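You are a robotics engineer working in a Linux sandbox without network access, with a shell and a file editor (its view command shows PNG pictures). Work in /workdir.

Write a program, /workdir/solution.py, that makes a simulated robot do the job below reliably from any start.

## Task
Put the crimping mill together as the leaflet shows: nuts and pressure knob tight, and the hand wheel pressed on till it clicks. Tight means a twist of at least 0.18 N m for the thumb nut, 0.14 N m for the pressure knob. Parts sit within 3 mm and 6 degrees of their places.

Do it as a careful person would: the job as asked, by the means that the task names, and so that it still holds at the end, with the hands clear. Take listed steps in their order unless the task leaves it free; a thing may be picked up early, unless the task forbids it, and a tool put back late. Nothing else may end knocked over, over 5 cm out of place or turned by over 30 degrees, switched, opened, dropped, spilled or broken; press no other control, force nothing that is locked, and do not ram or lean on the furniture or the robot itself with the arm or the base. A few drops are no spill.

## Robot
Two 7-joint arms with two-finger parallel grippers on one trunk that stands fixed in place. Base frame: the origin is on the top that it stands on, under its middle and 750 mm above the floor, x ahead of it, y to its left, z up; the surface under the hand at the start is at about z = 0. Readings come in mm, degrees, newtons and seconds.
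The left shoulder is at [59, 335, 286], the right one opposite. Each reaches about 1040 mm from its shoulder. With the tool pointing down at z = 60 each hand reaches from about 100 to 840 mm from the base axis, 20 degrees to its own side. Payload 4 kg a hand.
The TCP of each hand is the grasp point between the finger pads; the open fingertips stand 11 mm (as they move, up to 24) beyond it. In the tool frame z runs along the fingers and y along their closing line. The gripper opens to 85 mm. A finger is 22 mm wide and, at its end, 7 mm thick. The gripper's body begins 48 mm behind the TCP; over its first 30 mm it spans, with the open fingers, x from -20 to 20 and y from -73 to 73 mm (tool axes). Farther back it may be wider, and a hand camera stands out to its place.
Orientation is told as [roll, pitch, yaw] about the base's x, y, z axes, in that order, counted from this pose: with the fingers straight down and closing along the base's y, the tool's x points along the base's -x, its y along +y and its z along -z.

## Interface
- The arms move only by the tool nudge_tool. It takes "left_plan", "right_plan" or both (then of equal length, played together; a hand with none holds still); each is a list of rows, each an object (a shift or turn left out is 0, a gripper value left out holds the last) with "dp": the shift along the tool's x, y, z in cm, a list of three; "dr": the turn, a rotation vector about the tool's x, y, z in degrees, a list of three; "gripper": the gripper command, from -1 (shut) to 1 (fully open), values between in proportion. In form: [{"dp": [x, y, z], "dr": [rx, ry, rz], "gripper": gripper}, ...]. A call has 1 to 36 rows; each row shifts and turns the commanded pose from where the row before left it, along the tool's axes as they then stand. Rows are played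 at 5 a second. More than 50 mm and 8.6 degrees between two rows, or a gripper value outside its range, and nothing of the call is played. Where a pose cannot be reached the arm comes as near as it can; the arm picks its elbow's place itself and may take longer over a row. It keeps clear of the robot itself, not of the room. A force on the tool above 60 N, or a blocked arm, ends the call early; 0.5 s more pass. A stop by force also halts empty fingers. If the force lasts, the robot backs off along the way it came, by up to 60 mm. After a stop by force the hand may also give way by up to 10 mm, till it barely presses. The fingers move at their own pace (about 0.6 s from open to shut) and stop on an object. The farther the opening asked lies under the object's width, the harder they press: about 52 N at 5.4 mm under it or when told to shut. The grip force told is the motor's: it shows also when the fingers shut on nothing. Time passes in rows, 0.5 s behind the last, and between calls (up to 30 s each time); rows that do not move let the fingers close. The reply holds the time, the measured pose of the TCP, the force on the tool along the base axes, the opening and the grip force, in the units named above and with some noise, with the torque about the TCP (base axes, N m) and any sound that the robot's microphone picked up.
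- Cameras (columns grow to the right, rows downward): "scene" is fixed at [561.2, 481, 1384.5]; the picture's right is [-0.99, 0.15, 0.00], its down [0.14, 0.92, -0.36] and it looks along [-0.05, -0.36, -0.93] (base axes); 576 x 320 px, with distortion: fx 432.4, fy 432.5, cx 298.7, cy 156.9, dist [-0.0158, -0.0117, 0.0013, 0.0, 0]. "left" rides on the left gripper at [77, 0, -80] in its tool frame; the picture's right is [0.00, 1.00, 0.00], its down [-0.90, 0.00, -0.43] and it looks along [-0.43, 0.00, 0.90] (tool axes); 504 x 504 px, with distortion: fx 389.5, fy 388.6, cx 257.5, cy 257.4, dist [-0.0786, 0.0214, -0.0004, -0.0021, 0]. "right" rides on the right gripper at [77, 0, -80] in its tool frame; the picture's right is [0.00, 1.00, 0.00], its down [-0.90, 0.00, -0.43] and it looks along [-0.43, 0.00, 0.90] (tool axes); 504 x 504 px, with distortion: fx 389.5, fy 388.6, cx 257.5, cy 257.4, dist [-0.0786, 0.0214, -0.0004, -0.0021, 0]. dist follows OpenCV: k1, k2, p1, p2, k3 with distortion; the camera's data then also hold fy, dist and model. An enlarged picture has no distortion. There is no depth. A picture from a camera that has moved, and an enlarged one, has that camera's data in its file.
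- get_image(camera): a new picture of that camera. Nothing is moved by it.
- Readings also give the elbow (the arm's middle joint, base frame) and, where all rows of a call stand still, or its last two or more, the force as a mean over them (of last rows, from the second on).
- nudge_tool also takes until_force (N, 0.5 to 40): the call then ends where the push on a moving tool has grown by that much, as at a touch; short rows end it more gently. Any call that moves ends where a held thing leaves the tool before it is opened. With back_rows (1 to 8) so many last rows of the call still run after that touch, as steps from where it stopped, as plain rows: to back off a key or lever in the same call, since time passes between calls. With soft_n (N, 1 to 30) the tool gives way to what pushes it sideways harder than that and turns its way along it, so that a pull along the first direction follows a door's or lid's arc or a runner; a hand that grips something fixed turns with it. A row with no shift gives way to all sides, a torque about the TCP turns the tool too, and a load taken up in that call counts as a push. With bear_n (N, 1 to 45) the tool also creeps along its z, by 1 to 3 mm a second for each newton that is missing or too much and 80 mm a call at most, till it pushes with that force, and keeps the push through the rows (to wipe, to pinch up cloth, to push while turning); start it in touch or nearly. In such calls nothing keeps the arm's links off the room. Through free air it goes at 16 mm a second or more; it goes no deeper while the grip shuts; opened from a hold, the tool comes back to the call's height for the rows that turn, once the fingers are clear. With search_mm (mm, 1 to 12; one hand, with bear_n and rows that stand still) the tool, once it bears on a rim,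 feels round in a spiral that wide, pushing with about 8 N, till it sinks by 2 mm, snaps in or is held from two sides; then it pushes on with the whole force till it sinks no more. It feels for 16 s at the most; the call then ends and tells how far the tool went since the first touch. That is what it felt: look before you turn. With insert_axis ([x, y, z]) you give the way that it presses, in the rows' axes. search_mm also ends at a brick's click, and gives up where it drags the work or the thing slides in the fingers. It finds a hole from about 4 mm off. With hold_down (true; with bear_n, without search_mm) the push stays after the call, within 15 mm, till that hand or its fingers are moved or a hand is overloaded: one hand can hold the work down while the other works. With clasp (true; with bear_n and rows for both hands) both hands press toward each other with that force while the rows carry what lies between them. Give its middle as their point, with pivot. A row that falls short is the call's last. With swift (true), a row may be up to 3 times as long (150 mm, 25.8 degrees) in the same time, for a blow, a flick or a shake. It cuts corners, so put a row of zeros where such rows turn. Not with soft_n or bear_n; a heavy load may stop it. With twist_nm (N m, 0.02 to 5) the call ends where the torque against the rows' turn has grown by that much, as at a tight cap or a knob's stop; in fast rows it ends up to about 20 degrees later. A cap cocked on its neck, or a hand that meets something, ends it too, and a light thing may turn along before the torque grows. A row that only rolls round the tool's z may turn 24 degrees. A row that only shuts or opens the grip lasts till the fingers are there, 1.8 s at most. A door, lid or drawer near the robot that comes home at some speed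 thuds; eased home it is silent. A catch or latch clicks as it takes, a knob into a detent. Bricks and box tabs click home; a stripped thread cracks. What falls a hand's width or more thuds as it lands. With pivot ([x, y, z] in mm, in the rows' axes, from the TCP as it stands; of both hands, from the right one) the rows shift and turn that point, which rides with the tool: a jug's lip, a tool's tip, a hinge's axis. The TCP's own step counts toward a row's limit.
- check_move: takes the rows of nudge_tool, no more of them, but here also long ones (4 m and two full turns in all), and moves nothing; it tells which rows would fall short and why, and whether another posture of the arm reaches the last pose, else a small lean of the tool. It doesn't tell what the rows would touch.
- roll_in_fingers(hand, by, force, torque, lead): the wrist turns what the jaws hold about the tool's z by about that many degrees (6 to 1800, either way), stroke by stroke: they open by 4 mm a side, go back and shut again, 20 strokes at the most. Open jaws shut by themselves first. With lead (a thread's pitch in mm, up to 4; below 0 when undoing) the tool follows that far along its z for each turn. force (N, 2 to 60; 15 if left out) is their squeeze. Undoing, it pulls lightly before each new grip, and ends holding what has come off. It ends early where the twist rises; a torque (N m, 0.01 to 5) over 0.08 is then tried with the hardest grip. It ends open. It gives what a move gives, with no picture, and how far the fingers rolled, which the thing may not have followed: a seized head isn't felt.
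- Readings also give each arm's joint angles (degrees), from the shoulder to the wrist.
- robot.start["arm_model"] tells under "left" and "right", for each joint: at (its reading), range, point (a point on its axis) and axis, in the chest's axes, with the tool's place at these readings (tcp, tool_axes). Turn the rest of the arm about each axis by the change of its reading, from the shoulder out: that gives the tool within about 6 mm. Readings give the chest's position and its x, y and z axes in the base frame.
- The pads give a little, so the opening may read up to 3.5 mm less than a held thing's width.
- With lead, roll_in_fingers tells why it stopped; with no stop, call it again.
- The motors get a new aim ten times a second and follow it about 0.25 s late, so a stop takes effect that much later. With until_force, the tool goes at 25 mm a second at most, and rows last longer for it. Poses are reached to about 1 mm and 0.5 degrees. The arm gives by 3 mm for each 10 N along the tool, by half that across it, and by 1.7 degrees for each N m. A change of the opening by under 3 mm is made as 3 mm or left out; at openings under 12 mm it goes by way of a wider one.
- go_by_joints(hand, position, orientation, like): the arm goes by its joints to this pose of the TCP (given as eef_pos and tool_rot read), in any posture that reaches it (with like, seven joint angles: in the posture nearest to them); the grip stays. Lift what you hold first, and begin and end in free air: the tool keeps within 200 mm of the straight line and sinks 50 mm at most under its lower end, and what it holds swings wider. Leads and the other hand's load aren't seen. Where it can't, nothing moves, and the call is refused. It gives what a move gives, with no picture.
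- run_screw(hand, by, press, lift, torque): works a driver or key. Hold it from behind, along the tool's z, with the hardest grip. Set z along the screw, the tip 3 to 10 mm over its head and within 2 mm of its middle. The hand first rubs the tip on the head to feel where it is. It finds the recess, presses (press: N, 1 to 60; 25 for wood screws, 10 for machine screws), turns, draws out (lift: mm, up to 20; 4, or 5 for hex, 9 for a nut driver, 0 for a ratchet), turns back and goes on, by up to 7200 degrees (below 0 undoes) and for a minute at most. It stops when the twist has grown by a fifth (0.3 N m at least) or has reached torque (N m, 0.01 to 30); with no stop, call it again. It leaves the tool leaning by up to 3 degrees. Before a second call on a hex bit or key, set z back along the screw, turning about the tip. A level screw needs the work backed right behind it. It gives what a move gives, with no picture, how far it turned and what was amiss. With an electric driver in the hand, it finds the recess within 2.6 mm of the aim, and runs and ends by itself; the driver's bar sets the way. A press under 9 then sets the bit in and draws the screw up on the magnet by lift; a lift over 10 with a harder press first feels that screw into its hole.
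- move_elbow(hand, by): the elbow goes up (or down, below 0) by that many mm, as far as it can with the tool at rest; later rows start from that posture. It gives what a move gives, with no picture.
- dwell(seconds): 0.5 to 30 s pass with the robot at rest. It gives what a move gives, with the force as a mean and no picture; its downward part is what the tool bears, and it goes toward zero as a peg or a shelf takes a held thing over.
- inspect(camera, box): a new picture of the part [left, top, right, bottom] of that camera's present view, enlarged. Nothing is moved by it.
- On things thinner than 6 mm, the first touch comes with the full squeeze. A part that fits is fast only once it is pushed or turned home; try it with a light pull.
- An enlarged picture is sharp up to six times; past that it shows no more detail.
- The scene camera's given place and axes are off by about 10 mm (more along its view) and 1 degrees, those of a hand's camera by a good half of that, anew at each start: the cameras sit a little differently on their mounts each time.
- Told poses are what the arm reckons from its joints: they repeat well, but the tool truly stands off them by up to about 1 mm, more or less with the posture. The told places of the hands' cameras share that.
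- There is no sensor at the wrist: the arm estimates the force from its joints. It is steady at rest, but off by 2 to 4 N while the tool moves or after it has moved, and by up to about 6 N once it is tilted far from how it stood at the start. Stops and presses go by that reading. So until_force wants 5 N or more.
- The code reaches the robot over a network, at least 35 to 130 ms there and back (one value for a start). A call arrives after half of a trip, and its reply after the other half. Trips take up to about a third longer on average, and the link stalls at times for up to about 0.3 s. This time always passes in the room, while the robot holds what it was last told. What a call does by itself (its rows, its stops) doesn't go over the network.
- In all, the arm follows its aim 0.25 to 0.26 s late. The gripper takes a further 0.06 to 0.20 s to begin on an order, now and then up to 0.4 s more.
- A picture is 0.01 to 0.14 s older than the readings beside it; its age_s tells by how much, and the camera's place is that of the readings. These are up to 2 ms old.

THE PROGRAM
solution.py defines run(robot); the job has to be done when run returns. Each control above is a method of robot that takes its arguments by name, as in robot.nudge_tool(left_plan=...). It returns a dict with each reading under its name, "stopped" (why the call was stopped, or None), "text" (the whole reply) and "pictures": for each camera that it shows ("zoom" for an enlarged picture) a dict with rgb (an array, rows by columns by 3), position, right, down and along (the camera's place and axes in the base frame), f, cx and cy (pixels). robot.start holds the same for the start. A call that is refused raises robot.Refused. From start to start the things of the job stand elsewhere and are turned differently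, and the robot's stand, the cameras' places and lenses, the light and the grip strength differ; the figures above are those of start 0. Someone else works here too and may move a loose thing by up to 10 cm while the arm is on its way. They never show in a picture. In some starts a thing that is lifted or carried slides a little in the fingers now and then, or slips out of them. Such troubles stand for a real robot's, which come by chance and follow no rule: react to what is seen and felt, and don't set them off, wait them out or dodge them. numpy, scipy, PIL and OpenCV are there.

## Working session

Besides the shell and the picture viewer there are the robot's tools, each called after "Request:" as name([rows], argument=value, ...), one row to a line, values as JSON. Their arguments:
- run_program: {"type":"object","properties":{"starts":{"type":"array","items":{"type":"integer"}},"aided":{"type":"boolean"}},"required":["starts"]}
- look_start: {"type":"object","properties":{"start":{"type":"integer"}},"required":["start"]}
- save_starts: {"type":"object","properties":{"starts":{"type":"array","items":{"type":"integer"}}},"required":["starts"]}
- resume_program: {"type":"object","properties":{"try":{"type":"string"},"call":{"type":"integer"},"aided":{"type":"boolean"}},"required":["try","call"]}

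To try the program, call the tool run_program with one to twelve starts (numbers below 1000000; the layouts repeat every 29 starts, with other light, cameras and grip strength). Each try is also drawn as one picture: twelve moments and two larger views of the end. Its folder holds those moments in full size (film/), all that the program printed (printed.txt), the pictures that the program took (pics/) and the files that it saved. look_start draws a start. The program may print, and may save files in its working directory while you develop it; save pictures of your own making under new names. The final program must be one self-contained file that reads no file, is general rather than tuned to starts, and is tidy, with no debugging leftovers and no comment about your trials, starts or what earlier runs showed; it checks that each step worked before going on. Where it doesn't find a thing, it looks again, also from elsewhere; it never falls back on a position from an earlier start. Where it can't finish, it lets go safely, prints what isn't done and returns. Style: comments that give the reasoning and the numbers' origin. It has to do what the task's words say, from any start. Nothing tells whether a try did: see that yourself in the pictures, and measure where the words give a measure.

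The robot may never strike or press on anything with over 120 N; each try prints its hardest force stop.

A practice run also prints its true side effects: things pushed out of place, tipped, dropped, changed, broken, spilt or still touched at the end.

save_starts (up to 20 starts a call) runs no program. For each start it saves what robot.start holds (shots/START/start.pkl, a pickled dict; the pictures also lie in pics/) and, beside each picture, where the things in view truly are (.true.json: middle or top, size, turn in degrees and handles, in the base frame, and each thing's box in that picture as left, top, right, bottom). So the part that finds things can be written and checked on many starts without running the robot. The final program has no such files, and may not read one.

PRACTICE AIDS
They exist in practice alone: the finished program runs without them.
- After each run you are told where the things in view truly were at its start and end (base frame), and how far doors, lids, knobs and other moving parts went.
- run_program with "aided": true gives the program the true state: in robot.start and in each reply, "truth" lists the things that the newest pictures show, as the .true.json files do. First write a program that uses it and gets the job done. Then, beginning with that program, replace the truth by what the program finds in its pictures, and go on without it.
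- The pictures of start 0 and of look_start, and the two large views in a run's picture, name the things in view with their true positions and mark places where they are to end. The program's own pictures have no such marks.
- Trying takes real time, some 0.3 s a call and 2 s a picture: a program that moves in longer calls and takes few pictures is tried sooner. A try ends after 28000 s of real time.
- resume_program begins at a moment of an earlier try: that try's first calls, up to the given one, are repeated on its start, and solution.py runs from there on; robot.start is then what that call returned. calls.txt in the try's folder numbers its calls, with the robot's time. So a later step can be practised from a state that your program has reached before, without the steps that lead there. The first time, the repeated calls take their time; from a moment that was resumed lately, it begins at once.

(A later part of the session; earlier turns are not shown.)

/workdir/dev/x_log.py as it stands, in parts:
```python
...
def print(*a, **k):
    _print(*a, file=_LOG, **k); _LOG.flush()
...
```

```bash
cd /workdir/dev; cat m4_plan.py m6_room.py m7_job.py
```

```text
# ---------------------------------------------------------------- planning grips
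class Relief:
    """The height of all that stands on the table, in cells of 1 mm."""

    CORNER, SIZE = np.array([-200, -950]), np.array([1400, 1900])

    def __init__(self, things, ground):
        heights = np.full(self.SIZE, ground, np.float32)
        for thing in things:
            (x, y), patch = relief_patch(thing.kind.shape, tuple(thing.pose.round(4).ravel()))
            part = heights[x:x + patch.shape[0], y:y + patch.shape[1]]
            np.maximum(part, patch, out=part)
        self.grown = {0: heights}

    @classmethod
    def cells(cls, points):
        return np.clip(np.rint(points[..., :2]).astype(int) - cls.CORNER, 0, cls.SIZE - 1)

    def heights(self, points, room=0):
        """The greatest height within room mm of each point."""
        if room not in self.grown:
            self.grown[room] = cv2.dilate(self.grown[0], cv2.getStructuringElement(cv2.MORPH_ELLIPSE, (2 * room + 1,) * 2))
        return self.grown[room][tuple(self.cells(points).T)]

    def lift(self, points, room=0):
        """How far the points have to rise to be clear of everything within room mm; below 0 where they are."""
        return float((self.heights(points, room) - points[:, 2]).max())


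@functools.lru_cache(64)
def relief_patch(shape, pose):
    """The heights of a shape at a pose (16 numbers), found by rays from far above, and the first cell of them."""
    pose, far = np.reshape(pose, (4, 4)), 1e6
    cells = Relief.cells(carry(pose, shape.skin))
    low, high = np.maximum(cells.min(0) - 2, 0), np.minimum(cells.max(0) + 3, Relief.SIZE)
    x, y = np.mgrid[low[0]:high[0], low[1]:high[1]]
    feet, back = np.c_[np.c_[x.ravel(), y.ravel()] + Relief.CORNER, np.zeros(x.size)], inverse(pose)
    entry = shape.entry(carry(back, (*pose[:2, 3], far)), carry(back, feet), 0.0)
    return low, (far * (1 - entry)).reshape(x.shape).astype(np.float32)


APPROACH_SLACK, RELEASE_SLACK = 9, 4    # by how much the fingers stand wider than the part, before and after the grip
TIP_GAP = 0.8                           # between the finger tips and what lies under them
STEEPEST = 56                           # degrees of tilt; beyond, the gripper's body comes down on the table
LEAST_HOLD = 0.2


@functools.cache
def finger_sweep(width, slack):
    """Points all over the hand, both shut on this width and opened by the slack."""
    return np.vstack([hand_shape(round(width + slack)).skin, hand_shape(round(width), False).skin])


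def tilt_of(poses):
    return np.degrees(np.arccos(np.clip(-poses[..., 2, 2], -1, 1)))


def drawn_back(tool, relief, points, spare=0.0):
    """The tool's pose, slid up between its pads till the points are clear but for spare mm; None if they never are."""
    up = unit(EZ - tool[2, 1] * tool[:3, 1])
    for _ in range(3):
        lift = relief.lift(carry(tool, points)) + TIP_GAP - spare
        if lift < 0.05:
            return tool
        tool = shift(up * lift / up[2]) @ tool
    return None


def cramped(tool, relief, points):
    """A cost for what stands within 4 mm beside the hand."""
    return min(1.5, 0.3 * max(0.0, relief.lift(carry(tool, points), 4)))


def grips_on(kind, pose, relief):
    """All grips on a part that lies at this pose: (faces, the tool's pose in the part's axes, cost)."""
    grips = []
    for faces in kind.faces:
        if abs((pose @ faces.axes)[2, 1]) > 0.65:
            continue
        points = finger_sweep(faces.width, APPROACH_SLACK)
        for angle, flip in itertools.product(range(0, 360, 10), (0, 180)):
            grip = faces.axes @ turn(EY, angle) @ turn(EZ, flip)
            tilt = tilt_of(pose @ grip)
            if tilt > STEEPEST:
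                continue
            bite = carry(inverse(grip), faces.patch)[:, 2].max() + 2.5
            tool = drawn_back(pose @ grip @ shift(0, 0, bite - finger_tip(faces.width)), relief, points)
            if tool is not None and faces.hold(inverse(pose) @ tool) >= LEAST_HOLD:
                grips.append((faces, inverse(pose) @ tool, 0.03 * tilt + cramped(tool, relief, points)))
    return grips


class Plan:
    """How a part is moved: by which hand and grip, to which pose, and how far short of that it is let go.

    seat is that pose in the frame's axes, or None if the part is only set down to be taken afresh.
    """

    def __init__(self, hand, faces, grip, target, seat, drop, cost):
        self.hand, self.faces, self.grip, self.target = hand, faces, grip, target
        self.seat, self.drop, self.cost = seat, drop, cost


def plans_for(kind, pose, grips, targets, hands, relief):
    """Yields ways to bring a part from its pose to one of the targets (pose, seat), roughly the cheapest first.

    hands holds what each hand costs in itself.
    """
    if not grips or not targets:
        return
    seated = targets[0][1] is not None
    held = np.array([grip for _, grip, _ in grips])
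    taken, placed = pose @ held, np.array([target for target, _ in targets])[None] @ held[:, None]
    lean = tilt_of(placed)
    # A thread is turned about the tool's own axis, so nut and knob must be held along theirs.
    steepest = 2 if seated and kind.round_about == 2 else STEEPEST
    fits = np.array([faces.fits or not seated for faces, _, _ in grips])[:, None]
    common = np.array([cost + 4 * (1 - faces.hold(grip)) for faces, grip, cost in grips])[:, None]
    common = np.where(fits & (lean < steepest), common + 0.05 * lean, np.inf)
    above = shift(0, 0, 20 + kind.entry * seated)
    costs = np.array([common + extra + 0.002 * apart_in_turn(hand.pose, taken)[:, None]
                      + np.maximum(hand.strain(taken), hand.strain(shift(0, 0, 50) @ taken))[:, None]
                      + np.maximum(hand.strain(placed), hand.strain(above @ placed)) for hand, extra in hands.items()])
    for index in np.argsort(costs, axis=None):
        if not np.isfinite(costs.flat[index]):
            return
        h, g, t = np.unravel_index(index, costs.shape)
        (faces, grip, _), (target, seat) = grips[g], targets[t]
        points, allowed = finger_sweep(faces.width, RELEASE_SLACK), kind.drop * seated
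        tool = drawn_back(target @ grip, relief, points, allowed)
        if tool is None:
            continue
        shallower = inverse(target) @ tool
        hold = faces.hold(shallower)
        if hold < LEAST_HOLD or relief.lift(carry(pose @ shallower, finger_sweep(faces.width, APPROACH_SLACK))) > 0:
            continue
        drop = float(np.clip(relief.lift(carry(tool, points)) + TIP_GAP, 0, allowed))
        more = 4 * (faces.hold(grip) - hold) + 0.03 * drop + cramped(shift(0, 0, drop) @ tool, relief, points) * (not seated)
        yield costs.flat[index], Plan(list(hands)[h], faces, shallower, target, seat, drop, costs.flat[index] + more)


def apart_in_turn(pose, poses):
    """The angle between one pose and each of many."""
    trace = (pose[:3, :3] * poses[..., :3, :3]).sum((-1, -2))
    return np.degrees(np.arccos(np.clip((trace - 1) / 2, -1, 1)))


def cheapest(plans):
    """The best of plans that come with a rising lower bound of their cost; None if there is none."""
    best = None
    for bound, plan in plans:
        if best and bound >= best.cost:
            break
        if not best or plan.cost < best.cost:
            best = plan
    return best


# ---------------------------------------------------------------- what is known of the room
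def levelled(pose):
    return upright(pose[:3, 1], EZ, pose[:3, 3])


def information_about(axes, spread):
    """A spread (mm, degrees) that holds in these axes, given in a part's own, as an information matrix for the part."""
    back = axes[:3, :3].T
    lever = np.cross(np.eye(3), axes[:3, 3]).T * np.pi / 180
    change = np.block([[back, back @ lever], [np.zeros((3, 3)), back]])
    return change.T @ np.diag(1 / np.square(np.array(spread, float))) @ change


class Room:
    """The two hands and all that they have seen."""

    def __init__(self, robot):
        self.link = Link(robot)
        self.hands = [Hand(self.link, side) for side in ("left", "right")]
        self.frame, self.scenery, self.parts = None, [], []

    def standing(self, *without):
        """All things that no hand holds, but for these."""
        held = [hand.load for hand in self.hands]
        return [thing for thing in (self.frame, *self.scenery, *self.parts)
                if thing and thing not in held and thing not in without]

    def relief(self, *without):
        return Relief(self.standing(*without), self.frame.pose[2, 3] - 1)

    def around(self, thing, pose=None):
        """The shapes and poses of what stands near enough to hide some of a thing."""
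        middle = carry(thing.pose if pose is None else pose, thing.kind.middle)
        near = [(other.kind.shape, other.pose) for other in self.standing(thing)
                if np.linalg.norm(other.middle - middle) < other.kind.radius + thing.kind.radius + 30]
        return near + [(hand.load.kind.shape, hand.pose @ hand.load_pose) for hand in self.hands
                       if hand.load and hand.load is not thing]

    def move_frame(self, pose):
        self.frame.pose = pose
        for thing in self.parts:
            if thing.seat is not None:
                thing.pose = pose @ thing.seat

    def other(self, hand):
        return self.hands[1 - self.hands.index(hand)]

    def make_way_for(self, hand):
        idle = self.other(hand)
        if apart(idle.pose, idle.rest)[0] > 20:
            idle.travel(idle.rest, self.relief())

    def viewpoints(self, hand, point, distances, steepest=30):
        """Poses of the tool, within easy reach, that have the point in the middle of the picture: (poses, costs)."""
        tilts = [np.eye(4)] + [turn(turn(EZ, way)[:3, 0], tilt) for tilt in range(15, steepest + 1, 15) for way in range(0, 360, 45)]
        turns = np.array([tilt @ turn(EZ, yaw) @ FINGERS_DOWN for tilt in tilts for yaw in range(0, 360, 20)])
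        poses = np.array([shift(point - carry(pose @ NOMINAL_MOUNT, distance * EZ)) @ pose
                          for distance in distances for pose in turns])
        costs, relief, outline = hand.strain(poses), self.relief(), hand.outline()[::3]
        usable = [n for n in np.flatnonzero(costs < 2) if relief.lift(carry(poses[n], outline), 12) < -15]
        return poses[usable], costs[usable]

    def calibrate(self, hand):
        """Finds how the camera truly sits on the hand: seen from all sides, the frame must stand at one place."""
        self.make_way_for(hand)
        poses, costs = self.viewpoints(hand, self.frame.middle, (280,))
        steep = (poses @ NOMINAL_MOUNT)[:, 2, 2] < -0.65
        poses, costs, chosen = poses[steep], costs[steep], []
        for _ in range(6):      # each one as unlike the others as can be, in its turn and in its tilt
            unlike = [0.15 * apart_in_turn(pose, poses) + 57 * np.linalg.norm(poses[:, 2, :3] - pose[2, :3], axis=1) for pose in chosen]
            chosen.append(poses[np.argmax(np.min(unlike, axis=0, initial=90) - 8 * costs)])
        views = []
        for goal in sorted(chosen, key=lambda pose: hand.outward * -wrist_roll(pose, hand.forearms(wrist_of(pose)))):
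            hand.travel(goal, self.relief())
            views.append(hand.look(self.frame.middle, 250))
        for reach in (12, 3):
            fits = [fit_edges(FRAME.shape, self.frame.pose, [view], reach, (10, 10, 10, 2, 2, 2)) for view in views]
            good = [(view, fit) for view, fit in zip(views, fits) if fit.support > 0.3]
            if len(good) < 3:
                raise Trouble(f"the {hand.side} camera shows the frame in only {len(good)} pictures")
            # Beside what the picture leaves open, the arm's told pose is off by about 0.3 mm and 0.1 degrees.
            weights = [np.linalg.cholesky(np.linalg.inv(np.linalg.inv(fit.information) + np.diag([0.09] * 3 + [0.01] * 3))).T
                       for _, fit in good]
            sights = [(view.told, inverse(view.camera) @ fit.pose) for view, fit in good]

            def misses(x):
                mount, back = small_move(x[:6]), inverse(self.frame.pose @ small_move(x[6:]))
                each = [weight @ twist_of(back @ told @ mount @ seen) for weight, (told, seen) in zip(weights, sights)]
                return np.concatenate([*each, x[:6] / (6, 6, 6, 0.6, 0.6, 0.6)])

            found = least_squares(misses, np.r_[twist_of(hand.mount), np.zeros(6)], loss="soft_l1", f_scale=2).x
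            hand.mount = small_move(found[:6])
            self.move_frame(levelled(self.frame.pose @ small_move(found[6:])))
            for view in views:
                view.camera = view.told @ hand.mount

    def sight_frame(self, views):
        """Takes the frame's pose afresh from these pictures."""
        fit = fit_edges(FRAME.shape, self.frame.pose, views, 4, (3, 3, 1, 0.1, 0.1, 2), self.around(self.frame),
                        levelled(self.frame.pose))
        if fit.support < 0.3:
            raise Trouble("the frame isn't seen where it stood")
        self.move_frame(fit.pose)


# ---------------------------------------------------------------- the job
HOVER = 5.0     # mm before a part would engage, where it is lined up by sight


class Job(Room):
    def free_seats(self, kind):
        taken = [thing.seat[:3, 3] for thing in self.parts if thing.kind is kind and thing.seat is not None]
        return [seat for seat in kind.seats if all(np.linalg.norm(seat[:3, 3] - place) > 10 for place in taken)]

    def seat_targets(self, kind):
        return [(self.frame.pose @ seat @ twin, seat @ twin) for seat in self.free_seats(kind) for twin in kind.twins]

    def plan(self, thing, hands=None):
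        relief = self.relief(thing)
        hands = {hand: np.linalg.norm(hand.pose[:2, 3] - thing.middle[:2]) / 600 for hand in hands or self.hands}
        grips = grips_on(thing.kind, thing.pose, relief)
        plan = cheapest(plans_for(thing.kind, thing.pose, grips, self.seat_targets(thing.kind), hands, relief))
        if not plan:
            raise Trouble(f"no grip brings the {thing.kind.name} to its seat")
        return plan

    # -------- taking
    def examine(self, thing, plan):
        """Takes the part's pose afresh, from two places just over it."""
        hand, relief = plan.hand, self.relief()
        ready = shift(0, 0, 45) @ thing.pose @ plan.grip
        # With the tool 60 mm back the camera is right over the part, which gives 25 degrees between the two sights.
        sides = [shift(0, 0, 10) @ ready @ shift(x, y, 0) for x, y in ((-60, 0), (-30, 50), (-30, -50), (50, 0), (0, 0))]
        aside = next((pose for pose in sides if np.isfinite(hand.strain(pose))), ready)
        views = []
        for pose in (aside, ready):
            hand.travel(shift(0, 0, max(0, relief.lift(carry(pose, hand.outline()), 12) + 12)) @ pose, relief)
            views.append(hand.look(thing.middle, 2 * thing.kind.radius + 30))
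        fit = fit_edges(thing.kind.shape, thing.pose, views, 4, (4, 4, 2, 5, 5, 5), self.around(thing))
        if fit.support < 0.3:
            raise Trouble(f"the {thing.kind.name} isn't seen where it lay")
        thing.pose = fit.pose

    def take(self, thing, plan):
        hand, faces = plan.hand, plan.faces
        goal = thing.pose @ plan.grip
        up = unit(EZ - goal[2, 1] * goal[:3, 1])
        hand.open_to(faces.width + APPROACH_SLACK)
        above = shift(up * (2 * min(thing.kind.radius, 15) + 10)) @ goal
        if hand.glide(above) or hand.glide(goal, 5, until_force=8):
            hand.glide(above)
            raise Trouble(f"the fingers met something on their way down to the {thing.kind.name}")
        hand.open_to(0)
        if not -4.5 < hand.opening - faces.width < 2:
            width = hand.opening
            hand.open_to(max(width, faces.width) + APPROACH_SLACK)
            hand.glide(above)
            raise Trouble(f"the fingers shut to {width:.1f} mm on the {thing.kind.name}, which is {faces.width} mm wide")
        # The pads centre the part and square it with themselves.
        held = inverse(hand.pose) @ thing.pose
        axes = held @ faces.axes
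        held = turned_about(held, swing(axes[:3, 1], np.sign(axes[1, 1]) * EY), axes[:3, 3])
        plan.taken = shift(0, -axes[1, 3], 0) @ held
        hand.load, hand.load_pose = thing, plan.taken
        hand.glide(above, 8)
        self.check_hold(hand, faces)

    def check_hold(self, hand, faces):
        if hand.opening < faces.width - 5:
            thing, hand.load = hand.load, None
            raise Trouble(f"the {thing.kind.name} has left the fingers")

    def sight_load(self, plan, views):
        """Takes afresh how the part sits in the fingers; the pads leave it free only to slide and turn between them."""
        hand = plan.hand
        thing, tool = hand.load, views[0].tool
        pads = inverse(plan.taken)
        pads[:3, 3] = plan.faces.axes[:3, 3]
        prior = information_about(pads, (0.4, 0.3, 0.6, 0.5, 1.0, 0.5))
        pose = tool @ hand.load_pose
        fit = fit_edges(thing.kind.shape, pose, views, 3, prior, self.around(thing, pose), tool @ plan.taken)
        if fit.support < 0.3:
            raise Trouble(f"the {thing.kind.name} isn't seen in the fingers as it was taken")
        hand.load_pose = inverse(tool) @ fit.pose

    # -------- fitting
    def tool_for(self, hand, seat, short):
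        """The tool's pose that holds its load so many mm short of the seat."""
        return self.frame.pose @ shift(hand.load.kind.way * short) @ seat @ inverse(hand.load_pose)

    def line_up(self, plan):
        """Brings the load before its seat and corrects by sight, with the load and the frame in the same pictures."""
        hand, kind = plan.hand, plan.hand.load.kind
        hand.travel(self.tool_for(hand, plan.seat, kind.entry + HOVER + 6), self.relief())
        for _ in range(4):
            self.check_hold(hand, plan.faces)
            middle = carry(hand.pose @ hand.load_pose, kind.middle)
            views = [hand.look(middle, 2 * kind.radius + 25), hand.look()]
            self.sight_load(plan, views)
            self.sight_frame(views)
            goal = self.tool_for(hand, plan.seat, kind.entry + HOVER)
            distance, angle = apart(hand.pose, goal)
            if distance < 1.2 and angle < 1:
                return
            hand.glide(goal, 8)

    def lower_in(self, plan):
        hand = plan.hand
        self.line_up(plan)
        goal = self.tool_for(hand, plan.seat, plan.drop)
        before = self.tool_for(hand, plan.seat, hand.load.kind.entry + 2)
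        stopped = hand.follow([before] + steps_between(before, goal, 4), until_force=8)
        short = hand.pose[2, 3] - goal[2, 3]
        print("lowered", hand.load.kind.name, stopped, round(short, 2), hand.reading("wrist_force"))
        if short > 2:
            raise Trouble(f"the {hand.load.kind.name} stops {short:.1f} mm short")

    def let_go(self, plan):
        hand = plan.hand
        thing, hand.load = hand.load, None
        thing.pose = hand.pose @ hand.load_pose
        hand.open_to(plan.faces.width + RELEASE_SLACK)
        hand.glide(shift(0, 0, 35 + thing.kind.entry * 0.5) @ hand.aim, 10)
        return thing

    def confirm(self, thing, plan):
        hand = plan.hand
        thing.seat = plan.seat
        self.move_frame(self.frame.pose)
        hand.open_to(85)
        views = [hand.look(thing.middle, 2 * thing.kind.radius + 25), hand.look()]
        self.sight_frame(views)
        fit = fit_edges(thing.kind.shape, thing.pose, views, 3, (0.5, 0.5, 3, 2, 2, 1), self.around(thing))
        print("seated", thing.kind.name, round(fit.support, 2), fit.count, twist_of(inverse(thing.pose) @ fit.pose).round(2))

    def fit_part(self, kind):
        thing = next(thing for thing in self.parts if thing.kind is kind and thing.seat is None)
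        plan = self.plan(thing)
        self.make_way_for(plan.hand)
        self.examine(thing, plan)
        plan = self.plan(thing, [plan.hand])
        print(kind.name, plan.hand.side, "cost", round(plan.cost, 2), "drop", round(plan.drop, 1), "tilt",
              round(tilt_of(thing.pose @ plan.grip)), "lean", round(tilt_of(plan.target @ plan.grip)), "hold", round(plan.faces.hold(plan.grip), 2))
        self.take(thing, plan)
        self.lower_in(plan)
        self.let_go(plan)
        self.confirm(thing, plan)
```

```bash
cd /workdir/dev; cat x_log.py x_run.py x_exp.py build.py dv.py sheet.py; cat ../shots/3/pics/000_scene.true.json | head -60
```

```text
# ---- development only: logging, overlays, state
import pickle, time, os, traceback
np.set_printoptions(precision=2, suppress=True, linewidth=200)
_LOG = open("log.txt", "w")
_N = {"call": 0, "fit": 0, "t0": time.time()}
_print = print
def print(*a, **k):
    _print(*a, file=_LOG, **k); _LOG.flush()
_call = Link.call
def _logged(self, control, **a):
    t = time.time()
    r = _call(self, control, **a)
    _N["call"] += 1
    if control != "inspect":
        side = a.get("hand") or ("left" if "left_plan" in a else "right")
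        rows = a.get(side + "_plan", [])
        opts = {k: v for k, v in a.items() if not k.endswith("_plan") and k != "hand"}
        extra = [l for l in r["text"].split("\n") if not l.startswith(("left_", "right_", "chest", "time_s", "left joints", "right joints"))]
        print(f"   #{_N['call']} t={r.get('time_s')} real={time.time()-t:.1f} {control[:6]} {side[0]} n={len(rows)} {opts or ''} p={r.get(side+'_eef_pos')} r={r.get(side+'_tool_rot')} F={r.get(side+'_wrist_force')} M={r.get(side+'_moment')} w={r.get(side+'_width')} g={r.get(side+'_grip_force')} {(r['stopped'] or '')[:90]} {extra or ''}")
    return r
Link.call = _logged
_fit = fit_edges
_SAVE = {"on": True}
def fit_edges(shape, pose, views, reach, spread, others=(), expected=None):
    f = _fit(shape, pose, views, reach, spread, others, expected)
    if _SAVE["on"]:
        name = next((k.name for k in (*PARTS, FRAME, ROLLER_TRAY, YOKE_TRAY, LEAFLET) if k.shape is shape), "?")
        _N["fit"] += 1
        print(f"      fit{_N['fit']} {name} sup={f.support:.2f} n={f.count} moved={twist_of(inverse(pose) @ f.pose)}")
        ims = []
        for v in views[:3]:
            im = np.ascontiguousarray(v.rgb.copy())
            for u in v.project(carry(f.pose, v.edges_of(shape, f.pose, others)[0])):
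                cv2.circle(im, (int(u[0] * 16), int(u[1] * 16)), 12, (0, 255, 0), -1, cv2.LINE_AA, 4)
            ims.append(im)
        cv2.imwrite(f"fit{_N['fit']:03d}.jpg", np.hstack(ims)[:, :, ::-1], [1, 80])
    return f
KINDS = {k.name: k for k in (*PARTS, FRAME, ROLLER_TRAY, YOKE_TRAY, LEAFLET)}
def save_state(job, tag):
    th = lambda t: (t.kind.name, t.pose, t.seat)
    st = dict(frame=th(job.frame), scenery=[th(t) for t in job.scenery], parts=[th(t) for t in job.parts],
              hands=[(h.mount, h.offset, {k: v for k, v in h.lens.items()}) for h in job.hands], arm_model=job.link.readings["arm_model"])
    pickle.dump(st, open(f"state_{_N['call']}.pkl", "wb"))
    print(f"== state {tag} at call {_N['call']} real {time.time()-_N['t0']:.0f}")
def load_state(robot, path):
    st = pickle.load(open(path, "rb"))
    _N["call"] = int(path.split("_")[-1][:-4])
    class R:
        def __getattr__(s, n): return getattr(robot, n)
    r = R(); r.start = dict(robot.start, arm_model=st["arm_model"], pictures={s: h[2] for s, h in zip(("left", "right"), st["hands"])})
    job = Job(r)
    def th(n, p, s):
        t = Thing(KINDS[n], p); t.seat = s; return t
    job.frame = th(*st["frame"]); job.scenery = [th(*t) for t in st["scenery"]]; job.parts = [th(*t) for t in st["parts"]]
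    for h, (m, o, _) in zip(job.hands, st["hands"]): h.mount, h.offset = m, o
    return job
def thing_from_truth(t):
    k = KINDS[{"mill frame": "frame", "top yoke": "yoke"}.get(t["name"], t["name"])]
    R = turn(EZ, t["yaw"] + (-90 if k.round_about == 0 else 0))
    return Thing(k, shift(np.array(t["centre"]) - R[:3, :3] @ k.middle) @ R)
def seed(job, robot):
    things = [thing_from_truth(t) for t in pickle.load(open("/workdir/dev/truth3.pkl", "rb"))]
    job.frame, job.parts = things[0], things[1:]
    s = pickle.load(open("/workdir/dev/seeds3.pkl", "rb"))
    job.parts += [Thing(NUT, s["nut2"]), Thing(KNOB, s["knob"]), Thing(WHEEL, s["wheel"])]
    flat = lambda p: upright(p[:3, 1], EZ, (*p[:2, 3], 0.5))
    job.scenery = [Thing(YOKE_TRAY, flat(s["ytray"])), Thing(ROLLER_TRAY, flat(s["rtray"])), Thing(LEAFLET, flat(s["leaf"]))]

def run(robot):
    try:
        job = Job(robot)
        seed(job, robot)
        for hand in job.hands:
            hand.travel(hand.rest, job.relief())
            hand.raise_elbow()
        for hand in job.hands[::-1]:
            job.calibrate(hand)
            print(hand.side, twist_of(hand.mount), twist_of(job.frame.pose))
        for kind in PARTS[:10]:
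            for _ in kind.seats:
                save_state(job, kind.name)
                job.fit_part(kind)
        save_state(job, "end")
    except Exception:
        print(traceback.format_exc())
        _print(traceback.format_exc()[-600:])
def run(robot):
    job = load_state(robot, "/workdir/runs/013_start3/state_200.pkl")
    h = job.hands[1]; h.aim = h.pose
    def step(dz):
        r = h.nudge([{"dp": [0, 0, dz / 10]}, {}, {}, {}], until_force=30)
        _print(dz, r["right_eef_pos"], r["right_wrist_force"], r["right_moment"], (r["stopped"] or "")[:60])
    for dz in (1, 1, 1, 1, 2, 2, 2, 2, 4, 4, 4, 4, 4, 4, 2, 2, 2, 2, 2, -2, -2, -2, -4): step(dz)
import sys,glob,os
os.chdir('/workdir/dev')
mods=sorted(glob.glob('m[0-8]_*.py'))
tail=sys.argv[1:] or ['m9_run.py']
open('/workdir/solution.py','w').write(''.join(open(m).read() for m in mods+tail).rstrip()+'\n')
import pickle,sys,glob,time
import numpy as np, cv2
from sheet import sheet
np.set_printoptions(precision=2,suppress=True,linewidth=170)
def load(*names):
    for n in names:
        exec(compile(open(f'/workdir/dev/{n}.py').read(),n+'.py','exec'),globals())
def cam_of(p):
    C=np.eye(4); M=np.array([p['right'],p['down'],p['along']]).T
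    U,_,V=np.linalg.svd(M); C[:3,:3]=U@V; C[:3,3]=p['position']; return C
def overlay(view,items,scale=1,others=()):
    im=cv2.resize(view.rgb,None,fx=scale,fy=scale,interpolation=cv2.INTER_CUBIC) if scale!=1 else view.rgb.copy()
    im=np.ascontiguousarray(im)
    for k,(sh,T) in enumerate(items):
        pts,_=view.edges_of(sh,T,others)
        for u in view.project(carry(T,pts)):
            u=(u+.5)*scale-.5
            cv2.circle(im,(int(round(u[0]*16)),int(round(u[1]*16))),14,[(0,255,0),(0,80,255),(255,255,0),(255,0,255)][k%4],-1,cv2.LINE_AA,4)
    return im
import pickle,cv2,numpy as np,sys
def sheet(ims,cols,out='/tmp/a.png',scale=1):
    ims=[cv2.resize(i,None,fx=scale,fy=scale,interpolation=cv2.INTER_AREA) if scale!=1 else i for i in ims]
    h=max(i.shape[0] for i in ims); w=max(i.shape[1] for i in ims)
    rows=(len(ims)+cols-1)//cols
    S=np.zeros((rows*h,cols*w,3),np.uint8)
    for k,i in enumerate(ims): S[k//cols*h:k//cols*h+i.shape[0],k%cols*w:k%cols*w+i.shape[1]]=i
    cv2.imwrite(out,S[:,:,::-1])
{"time_s": 0.0, "things": [{"name": "mill frame", "centre": [544.0, -120.0, 55.0], "size": [150.0, 160.0, 110.0], "yaw": -112.0, "tilt": 0, "foot_top_z": [0.0, 110.0], "box": [254, 111, 332, 187]}, {"name": "low bearing", "centre": [591.0, -352.0, 11.0], "size": [19.0, 28.0, 12.0], "yaw": -83.0, "tilt": 0, "foot_top_z": [5.0, 17.0], "box": [199, 155, 208, 167]}, {"name": "low bearing", "centre": [677.0, -401.0, 11.0], "size": [19.0, 28.0, 12.0], "yaw": 3.0, "tilt": 0, "foot_top_z": [5.0, 17.0], "box": [175, 189, 188, 197]}, {"name": "middle bearing", "centre": [374.0, -333.0, 14.0], "size": [19.0, 28.0, 27.0], "yaw": -102.0, "tilt": 0, "foot_top_z": [0.0, 27.0], "box": [214, 79, 225, 93]}, {"name": "middle bearing", "centre": [640.0, -351.0, 19.0], "size": [19.0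, 28.0, 27.0], "yaw": -86.0, "tilt": 0, "foot_top_z": [5.0, 32.0], "box": [196, 172, 206, 186]}, {"name": "top bearing", "centre": [648.0, -520.0, 14.0], "size": [19.0, 28.0, 18.0], "yaw": -4.0, "tilt": 0, "foot_top_z": [5.0, 23.0], "box": [129, 175, 144, 185]}, {"name": "top bearing", "centre": [568.0, -435.0, 14.0], "size": [19.0, 28.0, 18.0], "yaw": 99.0, "tilt": 0, "foot_top_z": [5.0, 23.0], "box": [168, 145, 178, 158]}, {"name": "lower roller", "centre": [496.0, -372.0, 25.0], "size": [27.0, 27.0, 175.0], "yaw": 168.0, "tilt": 90, "foot_top_z": [10.0, 40.0], "box": [167, 112, 231, 134]}, {"name": "upper roller", "centre": [428.0, -369.0, 25.0], "size": [27.0, 27.0, 153.0], "yaw": 168.0, "tilt": 90, "foot_top_z": [10.0, 40.0], "box": [175, 90, 231, 112]}, {"name": "pressure bar", "centre": [490.0, 147.0, 18.0], "size": [141.0, 28.0, 8.0], "yaw": 89.0, "tilt": 0, "foot_top_z": [14.0, 22.0], "box": [369, 125, 423, 138]}, {"name": "top yoke", "centre": [415.0, 149.0, 18.0], "size": [140.0, 56.0, 8.0], "yaw": 89.0, "tilt": 0, "foot_top_z": [14.0, 22.0], "box": [369, 94, 422, 117]}, {"name": "feed table", "centre": [565.0, 141.0, 25.0], "size": [96.0, 50.0, 41.0], "yaw": 89.0, "tilt": 0, "foot_top_z": [5.0, 46.0], "box": [376, 145, 416, 167]}, {"name": "delivery table", "centre": [633.0, 140.0, 25.0], "size": [96.0, 50.0, 41.0], "yaw": 89.0, "tilt": 0, "foot_top_z": [5.0, 46.0], "box": [376, 170, 416, 193]}, {"name": "paper guide", "centre": [697.0, -446.0, 10.0], "size": [8.0, 38.0, 20.0], "yaw": -31.0, "tilt": 0, "foot_top_z": [0.0, 20.0], "box": [155, 194, 170, 205]}, {"name": "paper guide", "centre": [471.0, -267.0, 15.0], "size": [8.0, 38.0, 20.0], "yaw": -165.0, "tilt": 1, "foot_top_z": [5.0, 25.0], "box": [232, 115, 247, 122]}, {"name": "thumb nut", "centre": [625.0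, 302.0, 13.0], "size": [26.0, 26.0, 15.0], "yaw": -153.0, "tilt": 0, "foot_top_z": [5.0, 20.0], "box": [452, 179, 463, 189]}]}
```

```bash
cd /workdir/runs; ls 013_start3 | head -100 | tr '\n' ' '; echo; ls 014_start3 | tr '\n' ' '; echo; cat 013_start3/printed.txt | head -30; tail -60 013_start3/log.txt | cut -c1-260
```

```text
calls.txt film film.png fit001.jpg fit002.jpg fit003.jpg fit004.jpg fit005.jpg fit006.jpg fit007.jpg fit008.jpg fit009.jpg fit010.jpg fit011.jpg fit012.jpg fit013.jpg fit014.jpg fit015.jpg fit016.jpg fit017.jpg fit018.jpg fit019.jpg fit020.jpg fit021.jpg fit022.jpg fit023.jpg fit024.jpg fit025.jpg fit026.jpg fit027.jpg fit028.jpg fit029.jpg fit030.jpg fit031.jpg fit032.jpg fit033.jpg fit034.jpg fit035.jpg fit036.jpg fit037.jpg fit038.jpg fit039.jpg fit040.jpg fit041.jpg fit042.jpg fit043.jpg fit044.jpg fit045.jpg fit046.jpg fit047.jpg fit048.jpg fit049.jpg fit050.jpg fit051.jpg fit052.jpg fit053.jpg fit054.jpg fit055.jpg fit056.jpg fit057.jpg fit058.jpg fit059.jpg fit060.jpg fit061.jpg fit062.jpg fit063.jpg fit064.jpg fit065.jpg fit066.jpg fit067.jpg fit068.jpg fit069.jpg fit070.jpg fit071.jpg fit072.jpg fit073.jpg fit074.jpg fit075.jpg fit076.jpg fit077.jpg fit078.jpg fit079.jpg fit080.jpg fit081.jpg fit082.jpg fit083.jpg fit084.jpg fit085.jpg log.txt pics printed.txt solution.py state_116.pkl state_137.pkl state_158.pkl state_179.pkl state_200.pkl state_31.pkl state_52.pkl state_73.pkl 
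calls.txt film film.png log.txt printed.txt solution.py 
Traceback (most recent call last):
  File "solution.py", line 1334, in run
    job.fit_part(kind)
    ~~~~~~~~~~~~^^^^^^
  File "solution.py", line 1248, in fit_part
    self.lower_in(plan)
    ~~~~~~~~~~~~~^^^^^^
  File "solution.py", line 1219, in lower_in
    raise Trouble(f"the {hand.load.kind.name} stops {short:.1f} mm short")
<run_path>.Trouble: the middle bearing stops 38.5 mm short

lowered lower roller None -0.15 [ 0.3 -1.3 -2.2]
   #175 t=260.4 real=1.5 nudge_ r n=1  p=[543.9, -120.2, 64.4] r=[0.0, -0.3, -112.2] F=[1.2, -2.1, -0.4] M=[0.34, 0.28, 0.07] w=31.9 g=0.0  
   #176 t=262.6 real=1.9 nudge_ r n=8  p=[544.2, -119.5, 129.3] r=[0.0, -0.3, -112.2] F=[1.7, -1.1, -0.6] M=[0.23, 0.33, -0.22] w=31.9 g=0.0  
   #177 t=263.8 real=0.9 nudge_ r n=1  p=[544.2, -119.4, 129.3] r=[0.0, -0.3, -112.2] F=[1.6, -1.1, -0.7] M=[0.22, 0.31, -0.23] w=85.3 g=0.1  
      fit72 frame sup=0.90 n=932 moved=[-0.37  0.17  0.19  0.01  0.04 -0.06]
      fit73 lower roller sup=0.76 n=580 moved=[ 0.41  0.28  0.77 -0.    0.2  -0.05]
seated lower roller 0.76 580 [ 0.41  0.28  0.77 -0.    0.2  -0.05]
== state middle bearing at call 179 real 292
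   #180 t=267.4 real=2.4 nudge_ r n=12  p=[317.3, -322.3, 94.5] r=[0.0, -9.9, 167.9] F=[0.9, 0.9, -0.1] M=[-0.04, 0.22, -0.08] w=85.3 g=0.0  
   #182 t=268.7 real=0.9 nudge_ r n=3  p=[375.5, -334.4, 73.4] r=[0.0, -10.2, 168.0] F=[1.0, -0.4, -1.0] M=[0.11, 0.37, -0.05] w=85.3 g=0.1  
      fit74 middle bearing sup=0.78 n=402 moved=[-0.32 -0.14  0.3  -0.15  0.1  -0.11]
middle bearing right cost 1.16 drop 11.7 tilt 10 lean 10 hold 1.0
   #184 t=270.3 real=1.1 nudge_ r n=1  p=[375.4, -334.6, 73.2] r=[0.0, -10.2, 168.0] F=[0.8, -0.3, -1.3] M=[0.1, 0.33, -0.06] w=27.5 g=0.1  
   #185 t=271.4 real=0.8 nudge_ r n=2  p=[375.1, -333.3, 68.2] r=[0.0, -10.2, 168.0] F=[0.3, -1.3, -0.9] M=[0.32, 0.22, -0.02] w=27.5 g=0.2  
   #186 t=273.7 real=1.6 nudge_ r n=9 {'until_force': 8} p=[375.7, -333.0, 27.9] r=[0.0, -10.2, 168.0] F=[0.8, 0.3, -1.0] M=[-0.14, 0.24, -0.15] w=27.5 g=0.0  
   #187 t=274.9 real=1.3 nudge_ r n=1  p=[375.5, -332.9, 28.9] r=[0.0, -10.2, 168.0] F=[0.5, -0.2, 0.6] M=[0.0, 0.15, -0.19] w=18.9 g=51.2  
   #188 t=276.9 real=3.2 nudge_ r n=7  p=[375.7, -333.4, 69.2] r=[0.0, -10.2, 168.0] F=[1.1, -0.7, 0.4] M=[0.18, 0.14, -0.06] w=18.9 g=50.7  
   #189 t=279.4 real=4.1 nudge_ r n=9  p=[522.7, -174.5, 129.6] r=[0.1, -10.1, 157.7] F=[1.3, -2.1, -0.5] M=[0.38, 0.33, 0.04] w=18.9 g=50.8  
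      fit75 middle bearing sup=0.92 n=380 moved=[ 0.15  0.1  -0.32  0.24 -0.02  0.08]
      fit76 frame sup=0.85 n=451 moved=[ 0.21 -0.18  0.11  0.02 -0.   -0.01]
   #192 t=280.9 real=1.8 nudge_ r n=2  p=[522.0, -174.9, 123.5] r=[-0.1, -10.4, 157.4] F=[1.3, -0.3, 0.3] M=[0.1, 0.22, 0.01] w=18.9 g=50.8  
      fit77 middle bearing sup=0.93 n=379 moved=[-0.05 -0.   -0.01  0.04 -0.01 -0.08]
      fit78 frame sup=0.86 n=413 moved=[-0.2  -0.12  0.07 -0.   -0.03 -0.06]
   #195 t=284.6 real=6.3 nudge_ r n=14 {'until_force': 8} p=[522.9, -175.9, 75.2] r=[-0.2, -10.2, 157.4] F=[0.1, -1.4, 1.5] M=[0.14, 0.02, -0.14] w=18.9 g=50.8  
lowered middle bearing None 0.55 [ 0.1 -1.4  1.5]
   #196 t=285.6 real=1.6 nudge_ r n=1  p=[522.2, -175.7, 74.5] r=[-0.1, -10.3, 157.5] F=[-0.5, 0.1, -1.2] M=[-0.11, 0.06, -0.12] w=23.1 g=0.1  
   #197 t=287.8 real=1.9 nudge_ r n=8  p=[522.4, -175.8, 137.0] r=[-0.2, -10.2, 157.4] F=[0.6, 0.9, -0.5] M=[-0.23, 0.19, -0.1] w=23.1 g=0.1  
   #198 t=289.0 real=0.9 nudge_ r n=1  p=[522.3, -175.8, 136.7] r=[-0.2, -10.3, 157.4] F=[0.6, 0.8, -0.5] M=[-0.21, 0.19, -0.09] w=85.3 g=0.0  
      fit79 frame sup=0.81 n=642 moved=[-0.07  0.19 -0.17 -0.03  0.02  0.05]
      fit80 middle bearing sup=0.55 n=226 moved=[-0.16 -0.06 -0.99  0.36 -0.77 -0.39]
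seated middle bearing 0.55 226 [-0.16 -0.06 -0.99  0.36 -0.77 -0.39]
== state middle bearing at call 200 real 325
   #201 t=291.7 real=1.9 nudge_ r n=7  p=[580.2, -356.6, 85.1] r=[-0.1, -0.1, -175.8] F=[1.5, -1.9, -0.5] M=[0.28, 0.3, -0.15] w=85.3 g=0.0  
   #203 t=293.1 real=1.1 nudge_ r n=3  p=[640.4, -351.6, 75.2] r=[0.0, -0.2, -175.8] F=[2.1, -0.4, -0.1] M=[0.16, 0.39, 0.02] w=85.3 g=0.1  
      fit81 middle bearing sup=0.86 n=340 moved=[-0.54  0.11 -0.53 -0.08 -0.09  0.43]
middle bearing right cost 0.41 drop 13.3 tilt 0 lean 0 hold 1.0
   #205 t=294.7 real=1.1 nudge_ r n=1  p=[640.2, -351.8, 75.4] r=[0.0, -0.1, -175.8] F=[2.0, -0.4, -0.3] M=[0.16, 0.39, 0.02] w=27.5 g=0.1  
   #206 t=295.7 real=0.7 nudge_ r n=2  p=[639.8, -350.7, 70.8] r=[0.0, -0.1, -175.8] F=[1.1, 0.3, -1.1] M=[-0.01, 0.2, -0.03] w=27.5 g=0.1  
   #207 t=298.1 real=1.7 nudge_ r n=9 {'until_force': 8} p=[639.5, -350.9, 30.6] r=[0.0, -0.2, -175.3] F=[1.0, -0.2, -0.4] M=[-0.06, 0.24, 0.04] w=27.5 g=0.0  
   #208 t=299.3 real=1.6 nudge_ r n=1  p=[639.4, -350.8, 30.6] r=[0.0, -0.2, -175.3] F=[1.0, -0.2, -0.5] M=[-0.06, 0.23, 0.03] w=18.9 g=50.8  
   #209 t=301.2 real=3.4 nudge_ r n=7  p=[640.1, -350.8, 70.7] r=[0.0, -0.2, -175.3] F=[0.9, -0.5, -1.3] M=[0.0, 0.19, -0.01] w=18.9 g=51.0  
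   #210 t=304.3 real=5.6 nudge_ r n=12  p=[566.5, -63.6, 127.3] r=[0.2, -0.2, 157.4] F=[-0.7, -0.8, -1.7] M=[0.14, -0.04, 0.04] w=18.9 g=50.9  
      fit82 middle bearing sup=0.93 n=388 moved=[ 0.19 -0.05  0.27  0.25  0.11  0.06]
      fit83 frame sup=0.90 n=422 moved=[ 0.01  0.03 -0.23  0.04  0.02 -0.04]
   #213 t=305.7 real=1.8 nudge_ r n=2  p=[566.6, -63.7, 120.6] r=[0.2, -0.3, 157.4] F=[1.3, -1.1, -0.3] M=[0.23, 0.29, 0.04] w=18.9 g=50.4  
      fit84 middle bearing sup=0.94 n=374 moved=[-0.04 -0.01 -0.   -0.06  0.   -0.1 ]
      fit85 frame sup=0.90 n=394 moved=[ 0.05 -0.2  -0.02 -0.01  0.01  0.  ]
   #216 t=307.7 real=4.0 nudge_ r n=14 {'until_force': 8} p=[566.9, -63.6, 112.0] r=[0.2, -0.3, 157.4] F=[0.1, -0.6, -1.2] M=[0.21, 0.1, 0.08] w=18.9 g=51.5 stopped in row 5 (right hand): the force on the tool changed by as much as was asked; the  ["stopped in
lowered middle bearing stopped in row 5 (right hand): the force on the tool changed by as much as was asked; the commanded pose now lies on the row's line, as far along as the tool got 38.53 [ 0.1 -0.6 -1.2]
Traceback (most recent call last):
  File "solution.py", line 1334, in run
    job.fit_part(kind)
    ~~~~~~~~~~~~^^^^^^
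  File "solution.py", line 1248, in fit_part
    self.lower_in(plan)
    ~~~~~~~~~~~~~^^^^^^
  File "solution.py", line 1219, in lower_in
    raise Trouble(f"the {hand.load.kind.name} stops {short:.1f} mm short")
<run_path>.Trouble: the middle bearing stops 38.5 mm short
```

```bash
cd /workdir/runs/013_start3; ls film pics | head -40; cd /workdir/dev; python3 -c "
import cv2,numpy as np
ims=[cv2.imread('../runs/013_start3/fit%03d.jpg'%k) for k in (73,80)]
cv2.imwrite('/tmp/a.png',np.vstack(ims))
"
```

```text
film:
00_0s.png
01_26s.png
02_50s.png
03_71s.png
04_93s.png
05_112s.png
06_134s.png
07_163s.png
08_192s.png
09_229s.png
10_269s.png
11_308s.png

pics:
000_left.json
000_left.png
000_right.json
000_right.png
000_scene.json
000_scene.png
011_zoom.json
011_zoom.png
013_zoom.json
013_zoom.png
016_zoom.json
016_zoom.png
018_zoom.json
018_zoom.png
021_zoom.json
021_zoom.png
023_zoom.json
023_zoom.png
028_zoom.json
028_zoom.png
030_zoom.json
030_zoom.png
033_zoom.json
033_zoom.png
035_zoom.json
```

View /tmp/a.png

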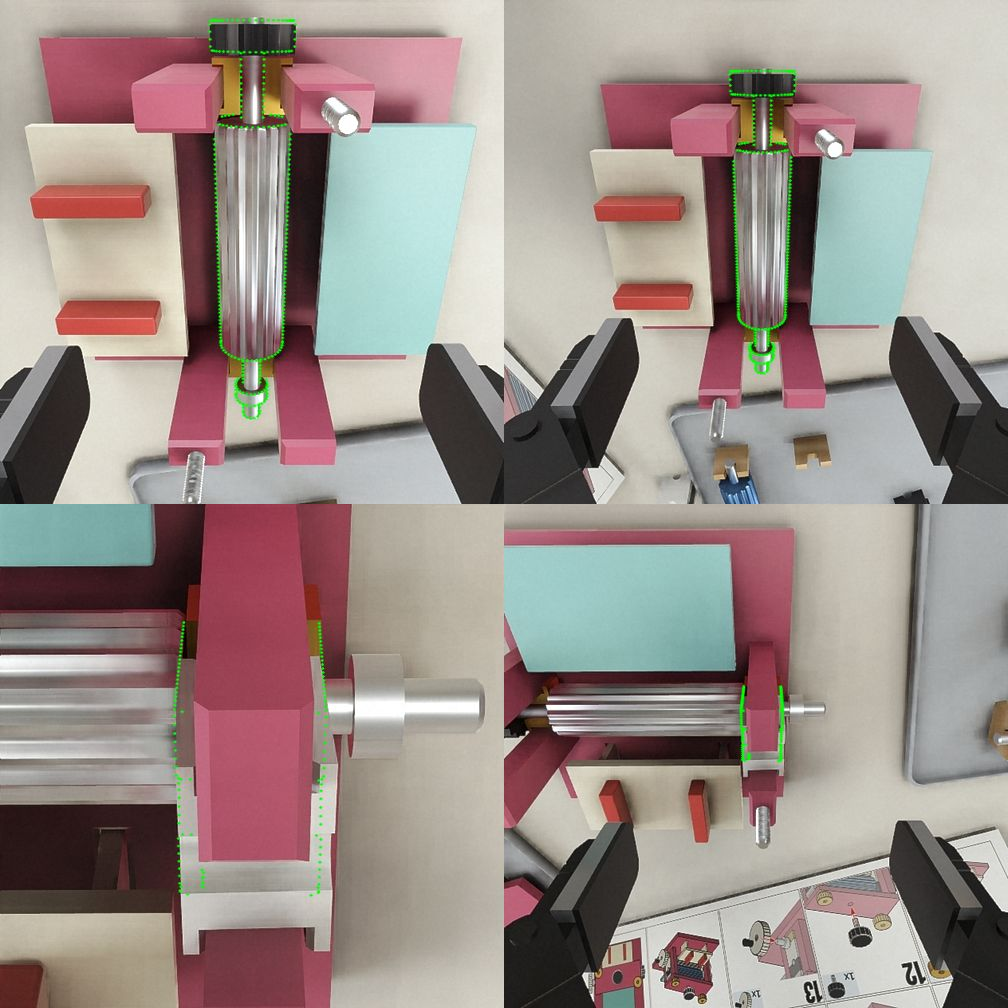

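```bash
cd /workdir/runs/013_start3; ls pics | grep png | tail -12; cd /workdir/dev; python3 -c "
import cv2,numpy as np,glob
f=sorted(glob.glob('../runs/013_start3/pics/*_zoom.png'))
print(f[-12:])
a=cv2.imread([x for x in f if '199_' in x or '198_' in x][0])
b=cv2.imread([x for x in f if '178_' in x or '177_' in x][0])
a=cv2.resize(a[40:300,120:380],None,fx=3,fy=3,interpolation=cv2.INTER_CUBIC)
b=cv2.resize(b[0:156,175:331],None,fx=5,fy=5,interpolation=cv2.INTER_CUBIC)
cv2.imwrite('/tmp/a.png',np.hstack([a,b]))
"
```

```text
220_zoom.png
221_zoom.png
223_zoom.png
224_zoom.png
230_zoom.png
231_zoom.png
233_zoom.png
235_zoom.png
243_zoom.png
244_zoom.png
246_zoom.png
247_zoom.png
['../runs/013_start3/pics/220_zoom.png', '../runs/013_start3/pics/221_zoom.png', '../runs/013_start3/pics/223_zoom.png', '../runs/013_start3/pics/224_zoom.png', '../runs/013_start3/pics/230_zoom.png', '../runs/013_start3/pics/231_zoom.png', '../runs/013_start3/pics/233_zoom.png', '../runs/013_start3/pics/235_zoom.png', '../runs/013_start3/pics/243_zoom.png', '../runs/013_start3/pics/244_zoom.png', '../runs/013_start3/pics/246_zoom.png', '../runs/013_start3/pics/247_zoom.png']
```

View /tmp/a.png

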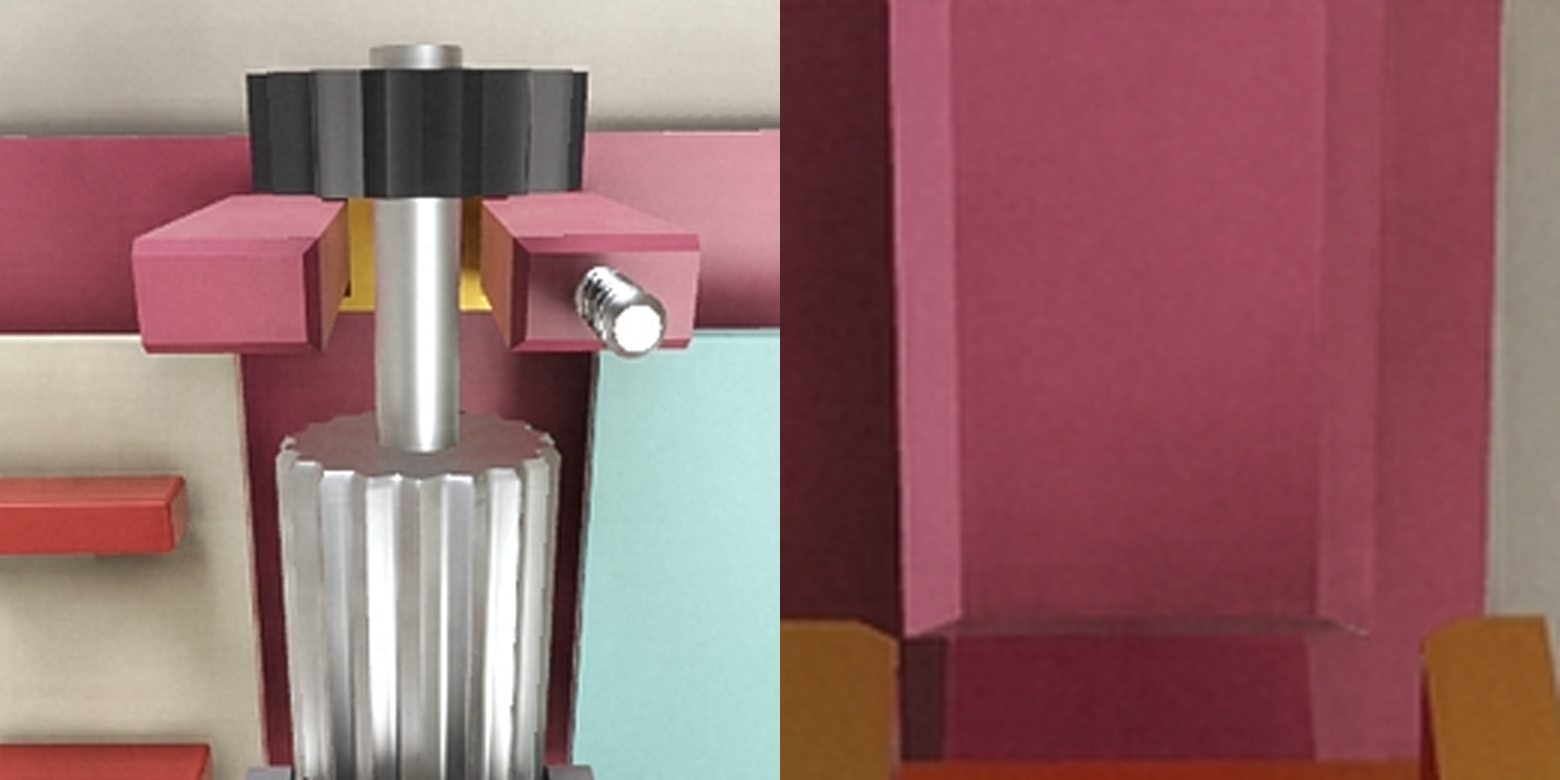

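```bash
cd /workdir/dev; python3 -c "
import cv2,numpy as np,glob
a=cv2.imread('../runs/013_start3/pics/230_zoom.png')
b=cv2.imread('../runs/013_start3/pics/205_zoom.png')
print(b is None)
a=cv2.resize(a[40:340,100:400],None,fx=3,fy=3,interpolation=cv2.INTER_CUBIC)
cv2.imwrite('/tmp/a.png',a)
"; tail -5 ../runs/013_start3/calls.txt | cut -c1-200; head -5 ../runs/014_start3/calls.txt | cut -c1-200
```

```text
True
212 304.5 s inspect
213 305.7 s nudge_tool
214 305.8 s inspect
215 305.8 s inspect
216 307.7 s nudge_tool
1 8.2 s nudge_tool
2 9.6 s nudge_tool
3 10.5 s move_elbow
4 18.4 s nudge_tool
5 20.2 s nudge_tool[ WARN:0@0.014] global loadsave.cpp:275 findDecoder imread_('../runs/013_start3/pics/205_zoom.png'): can't open/read file: check file path/integrity
```

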